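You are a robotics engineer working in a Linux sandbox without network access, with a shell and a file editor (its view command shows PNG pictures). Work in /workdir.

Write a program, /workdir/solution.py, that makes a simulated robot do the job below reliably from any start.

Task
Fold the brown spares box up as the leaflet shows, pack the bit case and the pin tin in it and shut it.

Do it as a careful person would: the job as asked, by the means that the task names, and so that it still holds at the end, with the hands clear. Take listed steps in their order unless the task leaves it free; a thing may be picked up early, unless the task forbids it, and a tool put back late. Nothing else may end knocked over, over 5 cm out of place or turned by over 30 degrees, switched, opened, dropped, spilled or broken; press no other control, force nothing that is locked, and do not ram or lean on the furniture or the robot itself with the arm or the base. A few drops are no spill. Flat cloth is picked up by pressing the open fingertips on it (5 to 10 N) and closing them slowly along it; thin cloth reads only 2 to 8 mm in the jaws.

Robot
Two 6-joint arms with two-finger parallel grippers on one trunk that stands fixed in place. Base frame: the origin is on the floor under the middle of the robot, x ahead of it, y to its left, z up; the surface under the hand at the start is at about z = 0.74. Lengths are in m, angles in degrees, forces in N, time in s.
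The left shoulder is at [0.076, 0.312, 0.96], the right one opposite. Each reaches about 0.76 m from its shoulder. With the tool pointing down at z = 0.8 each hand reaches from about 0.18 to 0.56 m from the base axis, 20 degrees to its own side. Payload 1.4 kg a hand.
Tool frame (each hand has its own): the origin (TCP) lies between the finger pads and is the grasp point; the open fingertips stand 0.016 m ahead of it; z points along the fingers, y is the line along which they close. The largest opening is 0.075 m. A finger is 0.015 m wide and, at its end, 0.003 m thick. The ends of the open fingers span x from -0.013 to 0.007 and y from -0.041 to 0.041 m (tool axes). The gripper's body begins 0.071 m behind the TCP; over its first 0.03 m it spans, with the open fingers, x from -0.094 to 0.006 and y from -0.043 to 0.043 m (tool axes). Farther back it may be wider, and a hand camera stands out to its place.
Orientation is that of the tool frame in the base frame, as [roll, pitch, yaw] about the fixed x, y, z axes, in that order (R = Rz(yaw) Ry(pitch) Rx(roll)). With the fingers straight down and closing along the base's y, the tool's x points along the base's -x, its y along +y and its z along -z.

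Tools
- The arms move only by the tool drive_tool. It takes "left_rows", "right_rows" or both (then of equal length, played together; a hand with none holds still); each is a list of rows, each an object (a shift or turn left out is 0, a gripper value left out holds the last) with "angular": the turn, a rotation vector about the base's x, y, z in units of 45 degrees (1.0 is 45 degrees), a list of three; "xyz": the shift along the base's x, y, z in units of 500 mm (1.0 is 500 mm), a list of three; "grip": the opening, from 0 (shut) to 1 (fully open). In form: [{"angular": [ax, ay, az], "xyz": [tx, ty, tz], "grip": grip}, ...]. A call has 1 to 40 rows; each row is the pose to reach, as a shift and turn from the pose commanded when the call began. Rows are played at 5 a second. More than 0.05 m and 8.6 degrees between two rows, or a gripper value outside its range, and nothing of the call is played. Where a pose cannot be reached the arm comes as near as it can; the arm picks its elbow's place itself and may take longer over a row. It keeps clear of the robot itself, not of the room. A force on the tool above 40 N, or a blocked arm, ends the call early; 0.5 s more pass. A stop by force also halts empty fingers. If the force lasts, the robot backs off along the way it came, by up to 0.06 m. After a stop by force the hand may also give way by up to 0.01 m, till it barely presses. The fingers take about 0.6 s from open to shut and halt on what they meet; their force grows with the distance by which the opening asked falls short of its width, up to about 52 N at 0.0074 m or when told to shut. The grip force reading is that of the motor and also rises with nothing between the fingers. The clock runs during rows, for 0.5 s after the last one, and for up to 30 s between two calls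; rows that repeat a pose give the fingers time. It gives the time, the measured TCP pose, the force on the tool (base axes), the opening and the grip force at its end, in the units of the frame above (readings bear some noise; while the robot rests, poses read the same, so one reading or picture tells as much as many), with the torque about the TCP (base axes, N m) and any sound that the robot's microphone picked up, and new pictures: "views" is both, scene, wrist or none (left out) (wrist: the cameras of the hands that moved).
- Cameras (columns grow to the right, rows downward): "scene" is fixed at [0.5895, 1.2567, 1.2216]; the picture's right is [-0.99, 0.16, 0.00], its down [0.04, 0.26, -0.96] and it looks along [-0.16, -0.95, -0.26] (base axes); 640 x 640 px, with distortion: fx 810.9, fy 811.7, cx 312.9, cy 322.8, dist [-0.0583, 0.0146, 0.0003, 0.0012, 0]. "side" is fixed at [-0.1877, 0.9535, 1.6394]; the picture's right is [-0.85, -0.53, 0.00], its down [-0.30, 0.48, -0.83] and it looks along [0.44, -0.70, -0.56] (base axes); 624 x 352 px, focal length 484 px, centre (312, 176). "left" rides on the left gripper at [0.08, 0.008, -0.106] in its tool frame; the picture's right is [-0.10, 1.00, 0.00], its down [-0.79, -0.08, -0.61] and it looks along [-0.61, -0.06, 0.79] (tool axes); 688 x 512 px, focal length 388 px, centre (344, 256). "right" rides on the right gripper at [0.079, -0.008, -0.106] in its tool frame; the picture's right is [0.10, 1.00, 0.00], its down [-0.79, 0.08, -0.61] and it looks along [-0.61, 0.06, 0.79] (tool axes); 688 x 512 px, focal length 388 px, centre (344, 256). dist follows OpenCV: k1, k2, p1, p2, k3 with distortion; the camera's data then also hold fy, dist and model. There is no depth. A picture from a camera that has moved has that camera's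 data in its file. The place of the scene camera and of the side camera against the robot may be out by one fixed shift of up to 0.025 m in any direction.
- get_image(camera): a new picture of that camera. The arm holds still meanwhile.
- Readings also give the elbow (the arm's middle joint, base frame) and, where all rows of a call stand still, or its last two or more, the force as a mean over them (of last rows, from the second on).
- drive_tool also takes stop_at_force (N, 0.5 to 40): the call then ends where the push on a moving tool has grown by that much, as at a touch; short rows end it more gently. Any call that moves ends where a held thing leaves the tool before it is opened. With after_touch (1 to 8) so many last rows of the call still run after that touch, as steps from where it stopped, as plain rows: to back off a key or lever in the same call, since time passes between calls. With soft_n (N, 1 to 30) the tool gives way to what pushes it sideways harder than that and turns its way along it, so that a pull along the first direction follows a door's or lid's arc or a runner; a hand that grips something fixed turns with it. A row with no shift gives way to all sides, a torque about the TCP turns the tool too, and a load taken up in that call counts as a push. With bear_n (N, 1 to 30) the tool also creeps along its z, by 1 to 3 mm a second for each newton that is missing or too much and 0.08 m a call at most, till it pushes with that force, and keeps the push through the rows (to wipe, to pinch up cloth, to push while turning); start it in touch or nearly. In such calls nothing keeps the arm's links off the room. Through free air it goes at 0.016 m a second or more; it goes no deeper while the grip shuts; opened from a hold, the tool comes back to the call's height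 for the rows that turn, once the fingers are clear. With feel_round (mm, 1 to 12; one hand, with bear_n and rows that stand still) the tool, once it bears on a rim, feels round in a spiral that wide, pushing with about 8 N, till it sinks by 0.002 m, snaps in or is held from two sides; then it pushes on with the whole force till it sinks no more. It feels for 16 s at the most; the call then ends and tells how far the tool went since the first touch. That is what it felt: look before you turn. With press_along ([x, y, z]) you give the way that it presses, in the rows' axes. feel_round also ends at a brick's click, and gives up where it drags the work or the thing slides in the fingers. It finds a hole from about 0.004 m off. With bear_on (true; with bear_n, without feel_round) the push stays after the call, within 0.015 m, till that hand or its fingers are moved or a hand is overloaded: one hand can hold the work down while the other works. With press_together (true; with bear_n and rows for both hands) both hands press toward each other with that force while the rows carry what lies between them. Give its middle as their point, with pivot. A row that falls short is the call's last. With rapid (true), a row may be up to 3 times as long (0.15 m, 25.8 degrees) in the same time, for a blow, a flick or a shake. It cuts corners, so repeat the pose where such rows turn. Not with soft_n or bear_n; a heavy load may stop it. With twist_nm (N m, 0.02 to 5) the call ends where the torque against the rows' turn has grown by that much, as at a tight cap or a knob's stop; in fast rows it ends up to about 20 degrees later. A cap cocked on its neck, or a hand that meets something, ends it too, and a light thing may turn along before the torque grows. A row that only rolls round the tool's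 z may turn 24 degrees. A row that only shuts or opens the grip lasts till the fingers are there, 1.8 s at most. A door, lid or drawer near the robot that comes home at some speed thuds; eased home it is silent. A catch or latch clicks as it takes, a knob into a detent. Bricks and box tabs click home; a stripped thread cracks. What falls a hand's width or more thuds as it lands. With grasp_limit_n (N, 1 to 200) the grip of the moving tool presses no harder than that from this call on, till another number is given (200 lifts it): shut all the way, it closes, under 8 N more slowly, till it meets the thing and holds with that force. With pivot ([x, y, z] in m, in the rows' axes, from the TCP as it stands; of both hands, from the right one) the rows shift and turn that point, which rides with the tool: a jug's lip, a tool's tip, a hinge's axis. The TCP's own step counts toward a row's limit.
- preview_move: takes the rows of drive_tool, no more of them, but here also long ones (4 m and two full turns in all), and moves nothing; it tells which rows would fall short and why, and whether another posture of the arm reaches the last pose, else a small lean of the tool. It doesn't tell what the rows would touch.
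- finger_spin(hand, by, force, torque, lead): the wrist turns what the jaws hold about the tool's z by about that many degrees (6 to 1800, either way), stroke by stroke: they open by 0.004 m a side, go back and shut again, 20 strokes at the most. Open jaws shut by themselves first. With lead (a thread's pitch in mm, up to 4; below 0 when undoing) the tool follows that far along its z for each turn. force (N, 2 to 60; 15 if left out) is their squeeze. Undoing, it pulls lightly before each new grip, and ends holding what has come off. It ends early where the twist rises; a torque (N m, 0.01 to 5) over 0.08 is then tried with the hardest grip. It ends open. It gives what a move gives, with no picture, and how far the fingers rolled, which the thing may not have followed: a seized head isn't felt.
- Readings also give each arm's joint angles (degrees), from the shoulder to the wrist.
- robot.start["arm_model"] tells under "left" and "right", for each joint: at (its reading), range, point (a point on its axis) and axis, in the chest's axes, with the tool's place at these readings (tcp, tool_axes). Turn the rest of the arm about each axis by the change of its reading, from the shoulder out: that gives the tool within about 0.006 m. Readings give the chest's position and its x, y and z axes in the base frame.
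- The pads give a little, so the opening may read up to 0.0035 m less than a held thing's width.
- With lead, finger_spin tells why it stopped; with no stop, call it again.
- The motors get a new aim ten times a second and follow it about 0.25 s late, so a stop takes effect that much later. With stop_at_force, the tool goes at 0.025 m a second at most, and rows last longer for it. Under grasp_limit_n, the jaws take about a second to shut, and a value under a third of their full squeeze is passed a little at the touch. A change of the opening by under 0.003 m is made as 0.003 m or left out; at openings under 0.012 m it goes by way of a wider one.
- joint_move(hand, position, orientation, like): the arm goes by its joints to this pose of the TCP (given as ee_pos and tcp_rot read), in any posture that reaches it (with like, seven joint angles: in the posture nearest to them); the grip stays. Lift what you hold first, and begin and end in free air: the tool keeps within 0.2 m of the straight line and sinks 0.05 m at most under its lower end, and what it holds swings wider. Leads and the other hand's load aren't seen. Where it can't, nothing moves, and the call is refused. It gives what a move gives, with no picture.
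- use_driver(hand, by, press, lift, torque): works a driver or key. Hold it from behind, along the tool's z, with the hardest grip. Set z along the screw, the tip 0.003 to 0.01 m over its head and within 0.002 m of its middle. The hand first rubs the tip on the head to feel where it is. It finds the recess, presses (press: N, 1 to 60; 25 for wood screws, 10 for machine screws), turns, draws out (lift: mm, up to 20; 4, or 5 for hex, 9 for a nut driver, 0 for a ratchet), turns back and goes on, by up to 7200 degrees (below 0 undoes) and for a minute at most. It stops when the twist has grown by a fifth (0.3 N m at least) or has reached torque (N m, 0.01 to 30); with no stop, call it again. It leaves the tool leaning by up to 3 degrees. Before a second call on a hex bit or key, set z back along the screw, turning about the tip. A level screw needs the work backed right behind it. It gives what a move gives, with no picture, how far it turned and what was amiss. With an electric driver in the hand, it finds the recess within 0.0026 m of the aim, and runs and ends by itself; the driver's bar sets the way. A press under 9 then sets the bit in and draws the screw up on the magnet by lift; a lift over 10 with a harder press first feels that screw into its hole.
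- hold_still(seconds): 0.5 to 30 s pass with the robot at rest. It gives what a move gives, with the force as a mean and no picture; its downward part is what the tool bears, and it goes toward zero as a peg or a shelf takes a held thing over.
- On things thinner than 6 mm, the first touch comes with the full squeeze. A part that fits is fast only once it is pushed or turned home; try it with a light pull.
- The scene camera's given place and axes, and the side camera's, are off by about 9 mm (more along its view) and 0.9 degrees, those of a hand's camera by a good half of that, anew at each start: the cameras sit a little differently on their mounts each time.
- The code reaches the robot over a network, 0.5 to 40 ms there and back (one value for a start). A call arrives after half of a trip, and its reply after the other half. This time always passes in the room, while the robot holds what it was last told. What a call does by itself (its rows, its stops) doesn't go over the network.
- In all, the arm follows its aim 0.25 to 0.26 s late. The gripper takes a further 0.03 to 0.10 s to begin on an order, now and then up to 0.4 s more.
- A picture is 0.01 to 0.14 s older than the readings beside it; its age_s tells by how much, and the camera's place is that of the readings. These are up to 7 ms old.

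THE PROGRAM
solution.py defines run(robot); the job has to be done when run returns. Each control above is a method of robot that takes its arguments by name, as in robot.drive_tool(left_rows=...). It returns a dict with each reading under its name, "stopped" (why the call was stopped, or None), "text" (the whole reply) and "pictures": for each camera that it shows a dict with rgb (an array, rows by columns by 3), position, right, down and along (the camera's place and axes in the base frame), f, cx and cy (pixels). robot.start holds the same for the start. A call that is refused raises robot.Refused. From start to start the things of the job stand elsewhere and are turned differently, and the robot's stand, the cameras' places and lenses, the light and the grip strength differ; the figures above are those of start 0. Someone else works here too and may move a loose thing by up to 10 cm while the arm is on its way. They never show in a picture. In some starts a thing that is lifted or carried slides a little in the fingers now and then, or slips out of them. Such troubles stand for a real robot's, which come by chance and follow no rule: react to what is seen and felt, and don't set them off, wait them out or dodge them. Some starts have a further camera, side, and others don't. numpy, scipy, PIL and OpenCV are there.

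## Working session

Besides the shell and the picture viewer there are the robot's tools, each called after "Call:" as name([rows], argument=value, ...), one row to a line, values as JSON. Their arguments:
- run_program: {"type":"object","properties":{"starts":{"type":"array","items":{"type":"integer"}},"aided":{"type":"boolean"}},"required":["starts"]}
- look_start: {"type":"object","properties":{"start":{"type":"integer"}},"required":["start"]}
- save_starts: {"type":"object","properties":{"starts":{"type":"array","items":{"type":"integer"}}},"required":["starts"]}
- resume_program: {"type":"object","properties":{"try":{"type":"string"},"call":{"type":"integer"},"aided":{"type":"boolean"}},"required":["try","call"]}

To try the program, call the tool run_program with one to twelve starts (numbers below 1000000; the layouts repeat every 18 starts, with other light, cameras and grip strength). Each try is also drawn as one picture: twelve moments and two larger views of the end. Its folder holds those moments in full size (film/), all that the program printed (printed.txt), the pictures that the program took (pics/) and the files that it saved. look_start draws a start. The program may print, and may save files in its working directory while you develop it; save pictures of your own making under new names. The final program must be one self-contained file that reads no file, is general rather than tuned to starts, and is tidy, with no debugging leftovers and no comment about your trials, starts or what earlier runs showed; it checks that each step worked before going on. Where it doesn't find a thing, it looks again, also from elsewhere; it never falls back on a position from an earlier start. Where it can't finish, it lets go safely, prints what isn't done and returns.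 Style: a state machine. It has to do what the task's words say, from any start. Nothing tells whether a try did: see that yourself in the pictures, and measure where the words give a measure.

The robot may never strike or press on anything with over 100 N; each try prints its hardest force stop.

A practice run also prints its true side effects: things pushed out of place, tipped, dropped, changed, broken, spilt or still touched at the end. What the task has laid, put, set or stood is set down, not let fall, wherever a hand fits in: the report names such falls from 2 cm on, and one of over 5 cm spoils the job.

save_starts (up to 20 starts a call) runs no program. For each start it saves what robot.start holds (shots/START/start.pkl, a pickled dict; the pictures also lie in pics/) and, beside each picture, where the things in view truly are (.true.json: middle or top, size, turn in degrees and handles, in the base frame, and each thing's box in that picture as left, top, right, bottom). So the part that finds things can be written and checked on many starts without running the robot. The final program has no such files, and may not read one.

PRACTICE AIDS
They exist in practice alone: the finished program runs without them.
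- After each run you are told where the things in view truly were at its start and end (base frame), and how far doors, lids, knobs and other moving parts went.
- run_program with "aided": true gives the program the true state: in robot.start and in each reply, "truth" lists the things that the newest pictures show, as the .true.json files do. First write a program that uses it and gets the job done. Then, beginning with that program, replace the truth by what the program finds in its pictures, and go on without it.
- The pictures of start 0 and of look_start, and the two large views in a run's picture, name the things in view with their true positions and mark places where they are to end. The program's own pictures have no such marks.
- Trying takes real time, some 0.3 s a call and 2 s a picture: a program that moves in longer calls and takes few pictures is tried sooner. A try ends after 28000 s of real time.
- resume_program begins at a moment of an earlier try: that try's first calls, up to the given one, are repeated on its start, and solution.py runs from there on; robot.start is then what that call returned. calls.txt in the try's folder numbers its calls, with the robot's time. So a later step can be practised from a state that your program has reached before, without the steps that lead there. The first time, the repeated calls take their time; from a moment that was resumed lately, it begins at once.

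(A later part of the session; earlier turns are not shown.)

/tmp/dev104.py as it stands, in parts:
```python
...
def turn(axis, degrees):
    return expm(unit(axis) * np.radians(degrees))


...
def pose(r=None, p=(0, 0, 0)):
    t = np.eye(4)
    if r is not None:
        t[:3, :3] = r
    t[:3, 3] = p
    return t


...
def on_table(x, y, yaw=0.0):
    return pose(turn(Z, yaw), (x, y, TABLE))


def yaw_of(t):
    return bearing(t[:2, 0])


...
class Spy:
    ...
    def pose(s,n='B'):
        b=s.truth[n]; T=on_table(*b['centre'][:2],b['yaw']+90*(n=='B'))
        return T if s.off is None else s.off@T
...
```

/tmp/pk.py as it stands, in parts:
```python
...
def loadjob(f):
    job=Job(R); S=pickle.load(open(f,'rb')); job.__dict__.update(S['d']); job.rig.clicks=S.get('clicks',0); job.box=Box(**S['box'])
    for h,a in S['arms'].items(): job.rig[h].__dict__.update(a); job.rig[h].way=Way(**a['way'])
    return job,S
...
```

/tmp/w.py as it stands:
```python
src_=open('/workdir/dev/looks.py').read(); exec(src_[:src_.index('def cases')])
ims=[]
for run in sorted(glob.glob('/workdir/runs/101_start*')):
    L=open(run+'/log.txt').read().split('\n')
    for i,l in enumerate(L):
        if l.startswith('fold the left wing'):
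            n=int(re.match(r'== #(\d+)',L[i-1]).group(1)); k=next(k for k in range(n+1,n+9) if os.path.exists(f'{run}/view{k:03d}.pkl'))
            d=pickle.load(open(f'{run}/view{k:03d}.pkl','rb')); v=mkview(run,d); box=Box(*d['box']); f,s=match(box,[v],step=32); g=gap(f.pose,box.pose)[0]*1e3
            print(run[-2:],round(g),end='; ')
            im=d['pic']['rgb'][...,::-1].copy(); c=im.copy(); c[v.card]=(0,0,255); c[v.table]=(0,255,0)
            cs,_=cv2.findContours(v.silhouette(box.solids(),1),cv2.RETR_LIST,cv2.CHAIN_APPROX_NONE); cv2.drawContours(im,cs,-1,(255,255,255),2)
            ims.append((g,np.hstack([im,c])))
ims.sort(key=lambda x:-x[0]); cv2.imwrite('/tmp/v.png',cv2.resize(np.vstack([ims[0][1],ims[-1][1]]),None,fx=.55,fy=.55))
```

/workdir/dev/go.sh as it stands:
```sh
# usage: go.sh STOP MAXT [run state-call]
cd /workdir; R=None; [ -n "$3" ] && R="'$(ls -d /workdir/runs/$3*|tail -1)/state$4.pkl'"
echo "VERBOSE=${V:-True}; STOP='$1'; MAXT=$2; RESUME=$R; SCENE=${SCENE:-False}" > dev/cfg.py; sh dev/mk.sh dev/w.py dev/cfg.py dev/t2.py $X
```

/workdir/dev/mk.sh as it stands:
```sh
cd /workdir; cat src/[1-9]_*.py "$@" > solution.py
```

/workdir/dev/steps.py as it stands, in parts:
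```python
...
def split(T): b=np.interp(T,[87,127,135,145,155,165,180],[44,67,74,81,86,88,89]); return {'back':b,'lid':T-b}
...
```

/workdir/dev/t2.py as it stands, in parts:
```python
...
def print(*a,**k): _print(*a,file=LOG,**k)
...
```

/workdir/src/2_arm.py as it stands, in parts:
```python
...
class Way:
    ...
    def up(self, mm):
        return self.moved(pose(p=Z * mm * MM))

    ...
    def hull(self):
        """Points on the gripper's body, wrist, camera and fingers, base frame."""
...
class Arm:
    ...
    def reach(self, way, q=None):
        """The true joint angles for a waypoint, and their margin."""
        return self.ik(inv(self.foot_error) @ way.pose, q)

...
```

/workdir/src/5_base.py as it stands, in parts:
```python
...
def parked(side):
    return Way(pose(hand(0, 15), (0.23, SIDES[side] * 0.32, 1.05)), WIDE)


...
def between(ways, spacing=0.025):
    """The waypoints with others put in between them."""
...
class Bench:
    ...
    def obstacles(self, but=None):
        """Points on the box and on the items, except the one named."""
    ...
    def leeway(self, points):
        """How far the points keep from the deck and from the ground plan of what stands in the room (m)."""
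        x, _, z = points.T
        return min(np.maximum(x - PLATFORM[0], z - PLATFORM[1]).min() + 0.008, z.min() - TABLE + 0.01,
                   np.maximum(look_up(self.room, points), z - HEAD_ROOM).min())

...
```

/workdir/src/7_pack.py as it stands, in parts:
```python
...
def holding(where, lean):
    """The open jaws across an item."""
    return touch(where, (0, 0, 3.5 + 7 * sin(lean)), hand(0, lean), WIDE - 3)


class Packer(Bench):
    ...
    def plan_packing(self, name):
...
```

```bash
cd /workdir; sed -i 's/pose(hand(0, 15), (0.23, SIDES\[side\] \* 0.32, 1.05))/pose(hand(0, 28), (0.24, SIDES[side] * 0.32, 1.05))/' src/5_base.py; grep -n 'def parked' -A1 src/5_base.py; cat > /tmp/gp.py <<'E'
exec(open('/tmp/pk.py').read().split("if __name__")[0])
import re
def why(job,side,ways,avoid):
    q=None; out=[]
    for way in between(ways):
        p=way.hull(); q,m=job.rig[side].reach(way,q)
        out.append((job.leeway(p)*1e3, avoid.query(p)[0].min()*1e3 if avoid else 99, m, np.degrees(q[2])))
    return np.min(out,0).round()
job,S=loadjob('/workdir/runs/'+sys.argv[1]); print(job.items['bit case'][:2,3],yaw_of(job.items['bit case']))
avoid=job.obstacles('bit case')
for yaw in range(-90,90,15):
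    job.items['bit case']=w=on_table(.3459,-.1104,yaw)
    try: r=job.plan_packing('bit case'); r=r[2].__name__ if hasattr(r[2],'__name__') else 'pack'
    except Trouble as t: r=t
    print(yaw,r,[list(why(job,'right',[holding(w@pose(turn(Z,f)),15),holding(w@pose(turn(Z,f)),15).up(70)],avoid).astype(int).tolist()) for f in (0,180)])
E
grep -E '^==' runs/105_start108/log.txt | tail -5 | cut -c1-100; python3 /tmp/gp.py 105_start108/state$(grep -E '^==' runs/105_start108/log.txt | tail -5 | sed -n 2p | sed -E 's/== #([0-9]+).*/\1/').pkl
```

```text
7:def parked(side):
8-    return Way(pose(hand(0, 28), (0.24, SIDES[side] * 0.32, 1.05)), WIDE)
== #295 t=617 real=976 bc [ 659.6 -229.6] err[ 0.5 -1.1] 1 pt [346.8 390.7] err[5.9 1.2] -0
== #313 t=649 real=1034 bc [ 659.6 -229.6] err[ 0.5 -1.1] 1 pt [346.8 390.7] err[5.9 1.2] -0
== #327 t=676 real=1067 bc [ 346.6 -104. ] err[-0.3 -0.8] -1 pt [346.8 390.7] err[5.9 1.2] -0
== #344 t=702 real=1104 bc [341.6  68.4] err[-0.4  3.4] -0 pt [346.8 390.7] err[5.9 1.2] -0
== #361 t=729 real=1137 bc [343.3  66.6] err[-1.8  5.5] -1 pt [333.1 139.1] err[ 2.5 -5. ] -1
[ 0.7 -0.2] 96.6948938369751
-90 pack [[13, 39, -7, 106], [13, 84, 53, 114]]
-75 pack [[13, 38, 8, 108], [13, 85, 46, 113]]
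-60 pack [[13, 39, 24, 110], [13, 77, 30, 111]]
-45 pack [[13, 48, 39, 112], [13, 68, 15, 109]]
-30 pack [[13, 62, 51, 114], [13, 63, -1, 107]]
-15 pack [[13, 59, 55, 115], [13, 62, -16, 105]]
0 pack [[13, 60, 54, 116], [13, 64, -30, 104]]
15 pack [[13, 65, 53, 117], [13, 60, -45, 103]]
30 pack [[13, 62, 53, 118], [13, 59, -59, 103]]
45 pack [[13, 63, 53, 117], [13, 39, -51, 103]]
60 pack [[13, 67, 53, 117], [13, 37, -36, 104]]
75 pack [[13, 77, 54, 116], [13, 39, -22, 105]]
```

```bash
cd /workdir; SCENE=True V=False sh dev/go.sh '' 8; python3 -c "import ast;ast.parse(open('solution.py').read())"
```

```text
(no output)
```

Call:
run_program(starts=[100,101,102,107,79,112,113,114,115,116,117,118], aided=true)

```text
start 100: the program ran to its end; ended at 771 s after 404 calls; force stops 0; side effects: none; picture: runs/107_start100/film.png
truly, at the start (base frame, m): brown spares box middle [0.317, -0.077, 0.741], turned -65.0 degrees; bit case middle [0.457, -0.245, 0.749], turned -25.0 degrees; brown spares box inside top [0.319, -0.076, 0.743], turned -65.0 degrees; pin tin middle [0.342, 0.172, 0.749], turned 87.0 degrees; brown spares box left side middle [0.269, 0.026, 0.741], turned to 0.0 degrees (shut 90.0, open 0.0); brown spares box left back ear middle [0.344, 0.06, 0.741], turned to 0.0 degrees (shut 90.0, open 0.0); brown spares box left front ear middle [0.192, -0.01, 0.741], turned to -0.0 degrees (shut 90.0, open 0.0); brown spares box right front ear middle [0.287, -0.215, 0.741], turned to -0.0 degrees (shut 90.0, open 0.0); brown spares box front wall middle [0.241, -0.112, 0.741], turned to -0.0 degrees (shut 90.0, open 0.0); brown spares box right side middle [0.365, -0.18, 0.741], turned to 0.0 degrees (shut 90.0, open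 0.0); brown spares box wall top middle [0.219, -0.122, 0.741], turned to -0.0 degrees (shut 90.0, open 0.0); brown spares box inner wall middle [0.197, -0.133, 0.741], turned to 0.0 degrees (shut 90.0, open 0.0); brown spares box left lid wing middle [0.423, 0.085, 0.741], turned to 0.0 degrees (shut 90.0, open 0.0); brown spares box back wall middle [0.393, -0.042, 0.741], turned to -0.0 degrees (shut 90.0, open 0.0); brown spares box right back ear middle [0.439, -0.145, 0.741], turned to 0.0 degrees (shut 90.0, open 0.0); brown spares box lid middle [0.463, -0.009, 0.741], turned to -0.0 degrees (shut 90.0, open 0.0)
truly, at the end (base frame, m): brown spares box middle [0.346, 0.098, 0.741], turned -84.0 degrees; bit case middle [0.349, 0.066, 0.752], turned 7.0 degrees; brown spares box inside top [0.348, 0.099, 0.743], turned -84.0 degrees; pin tin middle [0.342, 0.139, 0.752], turned 5.0 degrees; brown spares box left side middle [0.337, 0.189, 0.763], turned to 90.8 degrees (shut 90.0, open 0.0); brown spares box left lid wing middle [0.342, 0.184, 0.766], turned to 94.2 degrees (shut 90.0, open 0.0); brown spares box left front ear middle [0.281, 0.156, 0.763], turned to 89.6 degrees (shut 90.0, open 0.0); brown spares box wall top middle [0.288, 0.093, 0.785], turned to 77.1 degrees (shut 90.0, open 0.0); brown spares box left back ear middle [0.397, 0.171, 0.763], turned to 89.4 degrees (shut 90.0, open 0.0); brown spares box lid middle [0.353, 0.099, 0.782], turned to 95.5 degrees (shut 90.0, open 0.0); brown spares box inner wall middle [0.291, 0.093, 0.765], turned to 101.7 degrees (shut 90.0, open 0.0); brown spares box front wall middle [0.284, 0.092, 0.763], turned to 89.5 degrees (shut 90.0, open 0.0); brown spares box lid flap middle [0.296, 0.093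, 0.762], turned to 84.0 degrees (shut 90.0, open 0.0); box leaflet middle [0.493, -0.524, 0.873], turned -104.0 degrees; brown spares box back wall middle [0.408, 0.105, 0.763], turned to 87.3 degrees (shut 90.0, open 0.0); brown spares box right front ear middle [0.294, 0.028, 0.763], turned to 89.6 degrees (shut 90.0, open 0.0)
truly, parts that move: brown spares box left side turns from 90 (shut) to 0 (open) degrees: 0 at the start, -0.1 to 132.7 on the way, 90.8 at the end; brown spares box left back ear turns from 90 (shut) to 0 (open) degrees: 0 at the start, 0 to 162.8 on the way, 89.4 at the end; brown spares box left front ear turns from 90 (shut) to 0 (open) degrees: -0 at the start, -0 to 149.8 on the way, 89.6 at the end; brown spares box right front ear turns from 90 (shut) to 0 (open) degrees: -0 at the start, -5 to 152.8 on the way, 89.6 at the end; brown spares box front wall turns from 90 (shut) to 0 (open) degrees: -0 at the start, -0 to 91 on the way, 89.5 at the end; brown spares box right side turns from 90 (shut) to 0 (open) degrees: 0 at the start, 0 to 136.8 on the way, 89.8 at the end; brown spares box wall top turns from 90 (shut) to 0 (open) degrees: -0 at the start, -0 to 81.3 on the way, 77.1 at the end; brown spares box inner wall turns from 90 (shut) to 0 (open) degrees: 0 at the start, 0 to 111 on the way, 101.7 at the end
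calls 404 real 1175 troubles 0 The box is folded, packed and shut.

start 101: the program ran to its end; ended at 823 s after 423 calls; force stops 0; side effects: none; picture: runs/107_start101/film.png
truly, at the start (base frame, m): brown spares box middle [0.457, 0.059, 0.741], turned 163.0 degrees; bit case middle [0.609, -0.18, 0.749], turned 4.0 degrees; brown spares box inside top [0.456, 0.057, 0.743], turned 163.0 degrees; pin tin middle [0.635, 0.152, 0.749], turned 112.0 degrees; brown spares box right front ear middle [0.375, 0.174, 0.741], turned to -0.0 degrees (shut 90.0, open 0.0); brown spares box right side middle [0.349, 0.092, 0.741], turned to 0.0 degrees (shut 90.0, open 0.0); brown spares box wall top middle [0.489, 0.162, 0.741], turned to -0.0 degrees (shut 90.0, open 0.0); brown spares box front wall middle [0.482, 0.138, 0.741], turned to -0.0 degrees (shut 90.0, open 0.0); brown spares box inner wall middle [0.496, 0.185, 0.741], turned to 0.0 degrees (shut 90.0, open 0.0); brown spares box right back ear middle [0.325, 0.013, 0.741], turned to 0.0 degrees (shut 90.0, open 0.0); box leaflet middle [0.626, -0.468, 0.873], turned -93.0 degrees; brown spares box back wall middle [0.432, -0.021, 0.741], turned to -0.0 degrees (shut 90.0, open 0.0); brown spares box right lid wing middle [0.31, -0.067, 0.741], turned to 0.0 degrees (shut 90.0, open 0.0); brown spares box left front ear middle [0.59, 0.106, 0.741], turned to -0.0 degrees (shut 90.0, open 0.0); brown spares box left side middle [0.565, 0.025, 0.741], turned to 0.0 degrees (shut 90.0, open 0.0); brown spares box lid middle [0.409, -0.095, 0.741], turned to -0.0 degrees (shut 90.0, open 0.0)
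truly, at the end (base frame, m): brown spares box middle [0.326, 0.11, 0.741], turned -83.0 degrees; bit case middle [0.333, 0.075, 0.752], turned 8.0 degrees; pin tin middle [0.319, 0.145, 0.752], turned 7.0 degrees; brown spares box left lid wing middle [0.32, 0.196, 0.768], turned to 93.1 degrees (shut 90.0, open 0.0); brown spares box left side middle [0.315, 0.201, 0.763], turned to 89.3 degrees (shut 90.0, open 0.0); brown spares box left front ear middle [0.26, 0.167, 0.763], turned to 89.5 degrees (shut 90.0, open 0.0); brown spares box wall top middle [0.268, 0.103, 0.785], turned to 77.1 degrees (shut 90.0, open 0.0); brown spares box left back ear middle [0.376, 0.184, 0.763], turned to 89.3 degrees (shut 90.0, open 0.0); brown spares box lid middle [0.333, 0.111, 0.784], turned to 93.8 degrees (shut 90.0, open 0.0); brown spares box lid flap middle [0.277, 0.104, 0.765], turned to 85.7 degrees (shut 90.0, open 0.0); brown spares box inner wall middle [0.272, 0.103, 0.765], turned to 101.7 degrees (shut 90.0, open 0.0); brown spares box front wall middle [0.265, 0.102, 0.763], turned to 89.5 degrees (shut 90.0, open 0.0); brown spares box back wall middle [0.389, 0.118, 0.763], turned to 87.1 degrees (shut 90.0, open 0.0); brown spares box right front ear middle [0.277, 0.039, 0.763], turned to 89.5 degrees (shut 90.0, open 0.0); brown spares box right lid wing middle [0.342, 0.025, 0.768], turned to 92.1 degrees (shut 90.0, open 0.0); brown spares box right back ear middle [0.393, 0.051, 0.763], turned to 89.3 degrees (shut 90.0, open 0.0)
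truly, parts that move: brown spares box right front ear turns from 90 (shut) to 0 (open) degrees: -0 at the start, -3.4 to 156.6 on the way, 89.5 at the end; brown spares box right side turns from 90 (shut) to 0 (open) degrees: 0 at the start, -0.1 to 136 on the way, 89.3 at the end; brown spares box wall top turns from 90 (shut) to 0 (open) degrees: -0 at the start, -0.1 to 81.4 on the way, 77.1 at the end; brown spares box front wall turns from 90 (shut) to 0 (open) degrees: -0 at the start, -0.1 to 91.5 on the way, 89.5 at the end; brown spares box inner wall turns from 90 (shut) to 0 (open) degrees: 0 at the start, 0 to 110.8 on the way, 101.7 at the end; brown spares box right back ear turns from 90 (shut) to 0 (open) degrees: 0 at the start, -3.3 to 164.8 on the way, 89.3 at the end; brown spares box back wall turns from 90 (shut) to 0 (open) degrees: -0 at the start, -0.5 to 88.9 on the way, 87.1 at the end; brown spares box right lid wing turns from 90 (shut) to 0 (open) degrees: 0 at the start, 0 to 165.6 on the way, 92.1 at the end
calls 423 real 1237 troubles 0 The box is folded, packed and shut.

start 102: the program ran to its end; ended at 756 s after 388 calls; force stops 0; side effects: none; picture: runs/107_start102/film.png
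truly, at the start (base frame, m): brown spares box middle [0.295, 0.058, 0.741], turned -96.0 degrees; bit case middle [0.466, -0.145, 0.749], turned 157.0 degrees; brown spares box inside top [0.297, 0.058, 0.743], turned -96.0 degrees; pin tin middle [0.35, 0.321, 0.749], turned 86.0 degrees; box leaflet middle [0.426, -0.421, 0.873], turned -83.0 degrees; brown spares box left side middle [0.307, 0.17, 0.741], turned to 0.0 degrees (shut 90.0, open 0.0); brown spares box left back ear middle [0.389, 0.162, 0.741], turned to 0.0 degrees (shut 90.0, open 0.0); brown spares box left front ear middle [0.222, 0.179, 0.741], turned to -0.0 degrees (shut 90.0, open 0.0); brown spares box left lid wing middle [0.469, 0.143, 0.741], turned to 0.0 degrees (shut 90.0, open 0.0); brown spares box back wall middle [0.378, 0.049, 0.741], turned to -0.0 degrees (shut 90.0, open 0.0); brown spares box front wall middle [0.212, 0.066, 0.741], turned to -0.0 degrees (shut 90.0, open 0.0); brown spares box wall top middle [0.188, 0.069, 0.741], turned to -0.0 degrees (shut 90.0, open 0.0); brown spares box lid middle [0.456, 0.041, 0.741], turned to -0.0 degrees (shut 90.0, open 0.0); brown spares box inner wall middle [0.163, 0.072, 0.741], turned to 0.0 degrees (shut 90.0, open 0.0); brown spares box lid flap middle [0.529, 0.034, 0.741], turned to 0.0 degrees (shut 90.0, open 0.0); brown spares box right side middle [0.284, -0.055, 0.741], turned to 0.0 degrees (shut 90.0, open 0.0)
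truly, at the end (base frame, m): brown spares box middle [0.339, 0.109, 0.741], turned -83.0 degrees; bit case middle [0.343, 0.073, 0.752], turned -172.0 degrees; brown spares box inside top [0.341, 0.11, 0.743], turned -83.0 degrees; pin tin middle [0.336, 0.145, 0.752], turned 6.0 degrees; box leaflet middle [0.429, -0.425, 0.873], turned -84.0 degrees; brown spares box left lid wing middle [0.333, 0.195, 0.767], turned to 94.3 degrees (shut 90.0, open 0.0); brown spares box left side middle [0.327, 0.2, 0.763], turned to 89.4 degrees (shut 90.0, open 0.0); brown spares box left front ear middle [0.273, 0.166, 0.763], turned to 89.5 degrees (shut 90.0, open 0.0); brown spares box wall top middle [0.281, 0.102, 0.785], turned to 77.9 degrees (shut 90.0, open 0.0); brown spares box left back ear middle [0.388, 0.184, 0.763], turned to 89.6 degrees (shut 90.0, open 0.0); brown spares box lid middle [0.346, 0.11, 0.783], turned to 94.0 degrees (shut 90.0, open 0.0); brown spares box inner wall middle [0.285, 0.102, 0.765], turned to 100.9 degrees (shut 90.0, open 0.0); brown spares box lid flap middle [0.289, 0.103, 0.765], turned to 85.5 degrees (shut 90.0, open 0.0); brown spares box front wall middle [0.278, 0.101, 0.763], turned to 89.5 degrees (shut 90.0, open 0.0); brown spares box back wall middle [0.401, 0.118, 0.763], turned to 87.2 degrees (shut 90.0, open 0.0); brown spares box right lid wing middle [0.355, 0.025, 0.767], turned to 92.6 degrees (shut 90.0, open 0.0)
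truly, parts that move: brown spares box left side turns from 90 (shut) to 0 (open) degrees: 0 at the start, -0.1 to 135.1 on the way, 89.4 at the end; brown spares box left back ear turns from 90 (shut) to 0 (open) degrees: 0 at the start, -1.6 to 160.1 on the way, 89.6 at the end; brown spares box left front ear turns from 90 (shut) to 0 (open) degrees: -0 at the start, -1.6 to 151.3 on the way, 89.5 at the end; brown spares box left lid wing turns from 90 (shut) to 0 (open) degrees: 0 at the start, -0.7 to 168.5 on the way, 94.3 at the end; brown spares box back wall turns from 90 (shut) to 0 (open) degrees: -0 at the start, -0.7 to 88.8 on the way, 87.2 at the end; brown spares box front wall turns from 90 (shut) to 0 (open) degrees: -0 at the start, -0 to 91.4 on the way, 89.5 at the end; brown spares box wall top turns from 90 (shut) to 0 (open) degrees: -0 at the start, -0 to 85.9 on the way, 77.9 at the end; brown spares box lid turns from 90 (shut) to 0 (open) degrees: -0 at the start, -0.1 to 94 on the way, 94 at the end
calls 388 real 1151 troubles 0 The box is folded, packed and shut.

start 107: the program ran to its end; ended at 750 s after 388 calls; force stops 0; side effects: none; picture: runs/107_start107/film.png
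truly, at the start (base frame, m): brown spares box middle [0.468, 0.057, 0.741], turned -62.0 degrees; bit case middle [0.561, -0.224, 0.749], turned 20.0 degrees; brown spares box inside top [0.47, 0.058, 0.743], turned -62.0 degrees; pin tin middle [0.419, 0.22, 0.749], turned 113.0 degrees; box leaflet middle [0.624, -0.506, 0.873], turned -92.0 degrees; brown spares box left side middle [0.414, 0.157, 0.741], turned to 0.0 degrees (shut 90.0, open 0.0); brown spares box left back ear middle [0.487, 0.196, 0.741], turned to 0.0 degrees (shut 90.0, open 0.0)
truly, at the end (base frame, m): brown spares box middle [0.338, 0.102, 0.741], turned -83.0 degrees; bit case middle [0.343, 0.069, 0.752], turned 8.0 degrees; pin tin middle [0.334, 0.138, 0.752], turned -173.0 degrees; brown spares box left side middle [0.328, 0.193, 0.763], turned to 90.5 degrees (shut 90.0, open 0.0); brown spares box left lid wing middle [0.333, 0.188, 0.766], turned to 94.8 degrees (shut 90.0, open 0.0); brown spares box left front ear middle [0.273, 0.159, 0.763], turned to 89.6 degrees (shut 90.0, open 0.0); brown spares box wall top middle [0.28, 0.095, 0.785], turned to 79.0 degrees (shut 90.0, open 0.0); brown spares box left back ear middle [0.389, 0.175, 0.763], turned to 89.4 degrees (shut 90.0, open 0.0); brown spares box lid middle [0.345, 0.103, 0.782], turned to 95.0 degrees (shut 90.0, open 0.0); brown spares box inner wall middle [0.284, 0.096, 0.765], turned to 99.9 degrees (shut 90.0, open 0.0); brown spares box front wall middle [0.277, 0.095, 0.763], turned to 89.4 degrees (shut 90.0, open 0.0); brown spares box lid flap middle [0.288, 0.096, 0.763], turned to 84.6 degrees (shut 90.0, open 0.0); brown spares box back wall middle [0.4, 0.109, 0.763], turned to 87.2 degrees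 (shut 90.0, open 0.0); brown spares box right lid wing middle [0.353, 0.016, 0.766], turned to 89.5 degrees (shut 90.0, open 0.0); brown spares box right back ear middle [0.404, 0.042, 0.763], turned to 89.7 degrees (shut 90.0, open 0.0); brown spares box right side middle [0.348, 0.011, 0.763], turned to 89.6 degrees (shut 90.0, open 0.0)
truly, parts that move: brown spares box left side turns from 90 (shut) to 0 (open) degrees: 0 at the start, -0.1 to 135.6 on the way, 90.5 at the end; brown spares box left back ear turns from 90 (shut) to 0 (open) degrees: 0 at the start, -2.4 to 161.4 on the way, 89.4 at the end; brown spares box left front ear turns from 90 (shut) to 0 (open) degrees: -0 at the start, -2.5 to 154.9 on the way, 89.6 at the end; brown spares box right front ear turns from 90 (shut) to 0 (open) degrees: -0 at the start, -3.3 to 155.3 on the way, 89.5 at the end; brown spares box left lid wing turns from 90 (shut) to 0 (open) degrees: 0 at the start, -0.8 to 169.6 on the way, 94.8 at the end; brown spares box front wall turns from 90 (shut) to 0 (open) degrees: -0 at the start, -0 to 91.2 on the way, 89.4 at the end; brown spares box inner wall turns from 90 (shut) to 0 (open) degrees: 0 at the start, 0 to 109 on the way, 99.9 at the end; brown spares box wall top turns from 90 (shut) to 0 (open) degrees: -0 at the start, -0 to 89.7 on the way, 79 at the end
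calls 388 real 1137 troubles 0 The box is folded, packed and shut.

start 79: the program ran to its end; ended at 824 s after 429 calls; force stops 0; side effects: none; picture: runs/107_start79/film.png
truly, at the start (base frame, m): brown spares box middle [0.336, 0.039, 0.741], turned -94.0 degrees; bit case middle [0.237, -0.151, 0.749], turned 40.0 degrees; brown spares box inside top [0.338, 0.039, 0.743], turned -94.0 degrees; pin tin middle [0.475, 0.345, 0.749], turned -90.0 degrees; brown spares box right side middle [0.328, -0.074, 0.741], turned to 0.0 degrees (shut 90.0, open 0.0); brown spares box right back ear middle [0.41, -0.08, 0.741], turned to 0.0 degrees (shut 90.0, open 0.0); brown spares box right front ear middle [0.243, -0.067, 0.741], turned to -0.0 degrees (shut 90.0, open 0.0); brown spares box back wall middle [0.419, 0.033, 0.741], turned to -0.0 degrees (shut 90.0, open 0.0); brown spares box front wall middle [0.253, 0.046, 0.741], turned to -0.0 degrees (shut 90.0, open 0.0); brown spares box right lid wing middle [0.492, -0.076, 0.741], turned to 0.0 degrees (shut 90.0, open 0.0); brown spares box wall top middle [0.229, 0.048, 0.741], turned to -0.0 degrees (shut 90.0, open 0.0); brown spares box inner wall middle [0.204, 0.05, 0.741], turned to 0.0 degrees (shut 90.0, open 0.0); brown spares box lid middle [0.497, 0.027, 0.741], turned to -0.0 degrees (shut 90.0, open 0.0); brown spares box left side middle [0.345, 0.152, 0.741], turned to 0.0 degrees (shut 90.0, open 0.0); brown spares box left back ear middle [0.428, 0.145, 0.741], turned to 0.0 degrees (shut 90.0, open 0.0); brown spares box left front ear middle [0.26, 0.159, 0.741], turned to -0.0 degrees (shut 90.0, open 0.0)
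truly, at the end (base frame, m): brown spares box middle [0.34, 0.111, 0.741], turned -83.0 degrees; bit case middle [0.344, 0.078, 0.752], turned 8.0 degrees; brown spares box inside top [0.342, 0.112, 0.743], turned -83.0 degrees; pin tin middle [0.337, 0.15, 0.752], turned -173.0 degrees; brown spares box left lid wing middle [0.334, 0.197, 0.768], turned to 95.0 degrees (shut 90.0, open 0.0); brown spares box left side middle [0.328, 0.202, 0.763], turned to 89.3 degrees (shut 90.0, open 0.0); brown spares box left front ear middle [0.274, 0.168, 0.763], turned to 89.5 degrees (shut 90.0, open 0.0); box leaflet middle [0.513, -0.371, 0.873], turned -92.0 degrees; brown spares box wall top middle [0.282, 0.104, 0.785], turned to 77.1 degrees (shut 90.0, open 0.0); brown spares box left back ear middle [0.389, 0.186, 0.763], turned to 89.7 degrees (shut 90.0, open 0.0); brown spares box lid middle [0.347, 0.112, 0.783], turned to 93.9 degrees (shut 90.0, open 0.0); brown spares box inner wall middle [0.286, 0.104, 0.765], turned to 101.7 degrees (shut 90.0, open 0.0); brown spares box lid flap middle [0.29, 0.105, 0.765], turned to 85.6 degrees (shut 90.0, open 0.0); brown spares box front wall middle [0.279, 0.104, 0.763], turned to 89.5 degrees (shut 90.0, open 0.0); brown spares box back wall middle [0.402, 0.119, 0.763], turned to 87.2 degrees (shut 90.0, open 0.0); brown spares box right front ear middle [0.29, 0.04, 0.763], turned to 89.5 degrees (shut 90.0, open 0.0)
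truly, parts that move: brown spares box right side turns from 90 (shut) to 0 (open) degrees: 0 at the start, 0 to 135.9 on the way, 89.3 at the end; brown spares box right back ear turns from 90 (shut) to 0 (open) degrees: 0 at the start, -3 to 163.6 on the way, 89.7 at the end; brown spares box right front ear turns from 90 (shut) to 0 (open) degrees: -0 at the start, -3 to 154.8 on the way, 89.5 at the end; brown spares box back wall turns from 90 (shut) to 0 (open) degrees: -0 at the start, -0.7 to 90.6 on the way, 87.2 at the end; brown spares box front wall turns from 90 (shut) to 0 (open) degrees: -0 at the start, -0 to 91.1 on the way, 89.5 at the end; brown spares box right lid wing turns from 90 (shut) to 0 (open) degrees: 0 at the start, 0 to 165.6 on the way, 92.1 at the end; brown spares box wall top turns from 90 (shut) to 0 (open) degrees: -0 at the start, -0 to 80.6 on the way, 77.1 at the end; brown spares box inner wall turns from 90 (shut) to 0 (open) degrees: 0 at the start, 0 to 110.3 on the way, 101.7 at the end
calls 429 real 1246 troubles 5 The box is folded, packed and shut.

start 112: the program ran to its end; ended at 780 s after 396 calls; force stops 0; side effects: none; picture: runs/107_start112/film.png
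truly, at the start (base frame, m): brown spares box middle [0.465, -0.073, 0.741], turned -85.0 degrees; bit case middle [0.621, -0.22, 0.749], turned -168.0 degrees; brown spares box inside top [0.466, -0.073, 0.743], turned -85.0 degrees; pin tin middle [0.529, 0.251, 0.749], turned -38.0 degrees; box leaflet middle [0.626, -0.512, 0.873], turned -91.0 degrees; brown spares box right front ear middle [0.39, -0.194, 0.741], turned to -0.0 degrees (shut 90.0, open 0.0); brown spares box right side middle [0.475, -0.186, 0.741], turned to 0.0 degrees (shut 90.0, open 0.0)
truly, at the end (base frame, m): brown spares box middle [0.339, 0.104, 0.741], turned -84.0 degrees; bit case middle [0.344, 0.07, 0.752], turned -173.0 degrees; brown spares box inside top [0.341, 0.104, 0.743], turned -84.0 degrees; pin tin middle [0.336, 0.14, 0.752], turned 6.0 degrees; brown spares box left lid wing middle [0.334, 0.19, 0.767], turned to 92.6 degrees (shut 90.0, open 0.0); brown spares box left side middle [0.329, 0.195, 0.763], turned to 90.0 degrees (shut 90.0, open 0.0); brown spares box left front ear middle [0.274, 0.161, 0.763], turned to 89.6 degrees (shut 90.0, open 0.0); brown spares box wall top middle [0.281, 0.097, 0.785], turned to 76.6 degrees (shut 90.0, open 0.0); brown spares box left back ear middle [0.39, 0.177, 0.763], turned to 89.4 degrees (shut 90.0, open 0.0); brown spares box lid middle [0.346, 0.104, 0.783], turned to 94.1 degrees (shut 90.0, open 0.0); brown spares box inner wall middle [0.284, 0.098, 0.765], turned to 102.2 degrees (shut 90.0, open 0.0); brown spares box lid flap middle [0.289, 0.098, 0.765], turned to 85.4 degrees (shut 90.0, open 0.0); brown spares box front wall middle [0.277, 0.097, 0.763], turned to 89.5 degrees (shut 90.0, open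 0.0); brown spares box back wall middle [0.401, 0.11, 0.763], turned to 87.2 degrees (shut 90.0, open 0.0); brown spares box right front ear middle [0.288, 0.033, 0.763], turned to 89.6 degrees (shut 90.0, open 0.0); brown spares box right lid wing middle [0.353, 0.018, 0.767], turned to 92.3 degrees (shut 90.0, open 0.0)
truly, parts that move: brown spares box right front ear turns from 90 (shut) to 0 (open) degrees: -0 at the start, -2.6 to 155.7 on the way, 89.6 at the end; brown spares box right side turns from 90 (shut) to 0 (open) degrees: 0 at the start, -0.1 to 135.7 on the way, 89.4 at the end; brown spares box inner wall turns from 90 (shut) to 0 (open) degrees: 0 at the start, 0 to 111.8 on the way, 102.2 at the end; brown spares box wall top turns from 90 (shut) to 0 (open) degrees: -0 at the start, -0 to 80.8 on the way, 76.6 at the end; brown spares box front wall turns from 90 (shut) to 0 (open) degrees: -0 at the start, -0 to 91.4 on the way, 89.5 at the end; brown spares box left front ear turns from 90 (shut) to 0 (open) degrees: -0 at the start, -1.5 to 152.3 on the way, 89.6 at the end; brown spares box right back ear turns from 90 (shut) to 0 (open) degrees: 0 at the start, -2.6 to 161.3 on the way, 89.7 at the end; brown spares box left side turns from 90 (shut) to 0 (open) degrees: 0 at the start, -0.1 to 135 on the way, 90 at the end
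calls 396 real 1165 troubles 0 The box is folded, packed and shut.

start 113: the program ran to its end; ended at 733 s after 372 calls; force stops 0; side effects: none; picture: runs/107_start113/film.png
truly, at the start (base frame, m): brown spares box middle [0.348, -0.004, 0.741], turned -66.0 degrees; bit case middle [0.534, -0.186, 0.749], turned 158.0 degrees; brown spares box inside top [0.35, -0.003, 0.743], turned -66.0 degrees; pin tin middle [0.512, 0.21, 0.749], turned -118.0 degrees; box leaflet middle [0.539, -0.505, 0.873], turned -90.0 degrees; brown spares box right front ear middle [0.317, -0.142, 0.741], turned to -0.0 degrees (shut 90.0, open 0.0); brown spares box left lid wing middle [0.455, 0.157, 0.741], turned to 0.0 degrees (shut 90.0, open 0.0); brown spares box left back ear middle [0.377, 0.133, 0.741], turned to 0.0 degrees (shut 90.0, open 0.0)
truly, at the end (base frame, m): brown spares box middle [0.331, 0.102, 0.741], turned -82.0 degrees; bit case middle [0.336, 0.067, 0.752], turned -169.0 degrees; brown spares box inside top [0.333, 0.102, 0.743], turned -82.0 degrees; pin tin middle [0.326, 0.14, 0.752], turned -173.0 degrees; brown spares box left lid wing middle [0.324, 0.188, 0.767], turned to 93.3 degrees (shut 90.0, open 0.0); brown spares box left side middle [0.318, 0.193, 0.763], turned to 89.8 degrees (shut 90.0, open 0.0); brown spares box left front ear middle [0.264, 0.158, 0.763], turned to 89.6 degrees (shut 90.0, open 0.0); brown spares box wall top middle [0.273, 0.094, 0.785], turned to 77.5 degrees (shut 90.0, open 0.0); brown spares box left back ear middle [0.379, 0.177, 0.763], turned to 89.3 degrees (shut 90.0, open 0.0); brown spares box lid middle [0.338, 0.103, 0.783], turned to 94.1 degrees (shut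 90.0, open 0.0); brown spares box inner wall middle [0.277, 0.095, 0.765], turned to 101.3 degrees (shut 90.0, open 0.0); brown spares box lid flap middle [0.281, 0.095, 0.765], turned to 85.5 degrees (shut 90.0, open 0.0); brown spares box front wall middle [0.27, 0.094, 0.763], turned to 89.5 degrees (shut 90.0, open 0.0); brown spares box back wall middle [0.393, 0.111, 0.763], turned to 87.1 degrees (shut 90.0, open 0.0); box leaflet middle [0.539, -0.505, 0.873], turned -90.0 degrees; brown spares box right front ear middle [0.282, 0.03, 0.763], turned to 89.6 degrees (shut 90.0, open 0.0)
truly, parts that move: brown spares box right front ear turns from 90 (shut) to 0 (open) degrees: -0 at the start, -3.1 to 151.3 on the way, 89.6 at the end; brown spares box left lid wing turns from 90 (shut) to 0 (open) degrees: 0 at the start, -0.7 to 167.5 on the way, 93.3 at the end; brown spares box left back ear turns from 90 (shut) to 0 (open) degrees: 0 at the start, -0.5 to 165.2 on the way, 89.3 at the end; brown spares box left side turns from 90 (shut) to 0 (open) degrees: 0 at the start, -0.1 to 134.4 on the way, 89.8 at the end; brown spares box right side turns from 90 (shut) to 0 (open) degrees: 0 at the start, 0 to 135.9 on the way, 89.5 at the end; brown spares box left front ear turns from 90 (shut) to 0 (open) degrees: -0 at the start, -0.5 to 153 on the way, 89.6 at the end; brown spares box inner wall turns from 90 (shut) to 0 (open) degrees: 0 at the start, 0 to 110.6 on the way, 101.3 at the end; brown spares box wall top turns from 90 (shut) to 0 (open) degrees: -0 at the start, -0 to 86.3 on the way, 77.5 at the end
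calls 372 real 1165 troubles 0 The box is folded, packed and shut.

start 114: the program ran to its end; ended at 805 s after 427 calls; force stops 0; side effects: none; picture: runs/107_start114/film.png
truly, at the start (base frame, m): brown spares box middle [0.332, -0.014, 0.741], turned -87.0 degrees; bit case middle [0.641, -0.097, 0.749], turned -43.0 degrees; brown spares box inside top [0.334, -0.014, 0.743], turned -87.0 degrees; pin tin middle [0.457, 0.258, 0.749], turned -36.0 degrees; brown spares box right side middle [0.337, -0.127, 0.741], turned to 0.0 degrees (shut 90.0, open 0.0); brown spares box right front ear middle [0.252, -0.131, 0.741], turned to -0.0 degrees (shut 90.0, open 0.0); brown spares box right back ear middle [0.42, -0.123, 0.741], turned to 0.0 degrees (shut 90.0, open 0.0); brown spares box front wall middle [0.249, -0.018, 0.741], turned to -0.0 degrees (shut 90.0, open 0.0); brown spares box wall top middle [0.224, -0.019, 0.741], turned to -0.0 degrees (shut 90.0, open 0.0); brown spares box back wall middle [0.415, -0.01, 0.741], turned to -0.0 degrees (shut 90.0, open 0.0); brown spares box inner wall middle [0.2, -0.02, 0.741], turned to 0.0 degrees (shut 90.0, open 0.0); brown spares box right lid wing middle [0.5, -0.109, 0.741], turned to 0.0 degrees (shut 90.0, open 0.0); brown spares box lid middle [0.493, -0.007, 0.741], turned to -0.0 degrees (shut 90.0, open 0.0); brown spares box left side middle [0.327, 0.099, 0.741], turned to 0.0 degrees (shut 90.0, open 0.0); brown spares box left front ear middle [0.242, 0.095, 0.741], turned to -0.0 degrees (shut 90.0, open 0.0); brown spares box left back ear middle [0.409, 0.102, 0.741], turned to 0.0 degrees (shut 90.0, open 0.0)
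truly, at the end (base frame, m): brown spares box middle [0.339, 0.103, 0.741], turned -84.0 degrees; bit case middle [0.347, 0.066, 0.752], turned -174.0 degrees; brown spares box inside top [0.341, 0.104, 0.743], turned -84.0 degrees; pin tin middle [0.336, 0.139, 0.752], turned 6.0 degrees; brown spares box left side middle [0.329, 0.194, 0.763], turned to 90.5 degrees (shut 90.0, open 0.0); brown spares box left lid wing middle [0.335, 0.189, 0.766], turned to 94.9 degrees (shut 90.0, open 0.0); brown spares box left front ear middle [0.274, 0.161, 0.763], turned to 89.6 degrees (shut 90.0, open 0.0); brown spares box wall top middle [0.281, 0.097, 0.785], turned to 76.9 degrees (shut 90.0, open 0.0); brown spares box left back ear middle [0.39, 0.176, 0.763], turned to 89.4 degrees (shut 90.0, open 0.0); brown spares box lid middle [0.346, 0.104, 0.782], turned to 95.2 degrees (shut 90.0, open 0.0); brown spares box inner wall middle [0.285, 0.097, 0.765], turned to 101.9 degrees (shut 90.0, open 0.0); brown spares box front wall middle [0.278, 0.097, 0.763], turned to 89.5 degrees (shut 90.0, open 0.0); brown spares box lid flap middle [0.29, 0.098, 0.762], turned to 84.4 degrees (shut 90.0, open 0.0); brown spares box back wall middle [0.402, 0.11, 0.763], turned to 87.3 degrees (shut 90.0, open 0.0); box leaflet middle [0.559, -0.41, 0.873], turned -100.0 degrees; brown spares box right front ear middle [0.289, 0.033, 0.763], turned to 89.6 degrees (shut 90.0, open 0.0)
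truly, parts that move: brown spares box right side turns from 90 (shut) to 0 (open) degrees: 0 at the start, 0 to 134.9 on the way, 89.6 at the end; brown spares box right front ear turns from 90 (shut) to 0 (open) degrees: -0 at the start, -1.4 to 156.8 on the way, 89.6 at the end; brown spares box right back ear turns from 90 (shut) to 0 (open) degrees: 0 at the start, -1.4 to 163.4 on the way, 89.8 at the end; brown spares box front wall turns from 90 (shut) to 0 (open) degrees: -0 at the start, -0 to 91.3 on the way, 89.5 at the end; brown spares box wall top turns from 90 (shut) to 0 (open) degrees: -0 at the start, -0 to 88.4 on the way, 76.9 at the end; brown spares box back wall turns from 90 (shut) to 0 (open) degrees: -0 at the start, -0.6 to 89.6 on the way, 87.3 at the end; brown spares box inner wall turns from 90 (shut) to 0 (open) degrees: 0 at the start, 0 to 111 on the way, 101.9 at the end; brown spares box right lid wing turns from 90 (shut) to 0 (open) degrees: 0 at the start, 0 to 166.7 on the way, 92.6 at the end
calls 427 real 1234 troubles 2 The box is folded, packed and shut.

start 115: the program ran to its end; ended at 778 s after 389 calls; force stops 0; side effects: none; picture: runs/107_start115/film.png
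truly, at the start (base frame, m): brown spares box middle [0.336, 0.039, 0.741], turned -94.0 degrees; bit case middle [0.237, -0.151, 0.749], turned 40.0 degrees; brown spares box inside top [0.338, 0.039, 0.743], turned -94.0 degrees; pin tin middle [0.475, 0.345, 0.749], turned -90.0 degrees; brown spares box right front ear middle [0.243, -0.067, 0.741], turned to -0.0 degrees (shut 90.0, open 0.0); brown spares box right side middle [0.328, -0.074, 0.741], turned to 0.0 degrees (shut 90.0, open 0.0); brown spares box front wall middle [0.253, 0.046, 0.741], turned to -0.0 degrees (shut 90.0, open 0.0); brown spares box wall top middle [0.229, 0.048, 0.741], turned to -0.0 degrees (shut 90.0, open 0.0); brown spares box inner wall middle [0.204, 0.05, 0.741], turned to 0.0 degrees (shut 90.0, open 0.0); brown spares box right back ear middle [0.41, -0.08, 0.741], turned to 0.0 degrees (shut 90.0, open 0.0); brown spares box back wall middle [0.419, 0.033, 0.741], turned to -0.0 degrees (shut 90.0, open 0.0); brown spares box left front ear middle [0.26, 0.159, 0.741], turned to -0.0 degrees (shut 90.0, open 0.0); brown spares box left side middle [0.345, 0.152, 0.741], turned to 0.0 degrees (shut 90.0, open 0.0); brown spares box right lid wing middle [0.492, -0.076, 0.741], turned to 0.0 degrees (shut 90.0, open 0.0); brown spares box lid middle [0.497, 0.027, 0.741], turned to -0.0 degrees (shut 90.0, open 0.0); brown spares box left back ear middle [0.428, 0.145, 0.741], turned to 0.0 degrees (shut 90.0, open 0.0)
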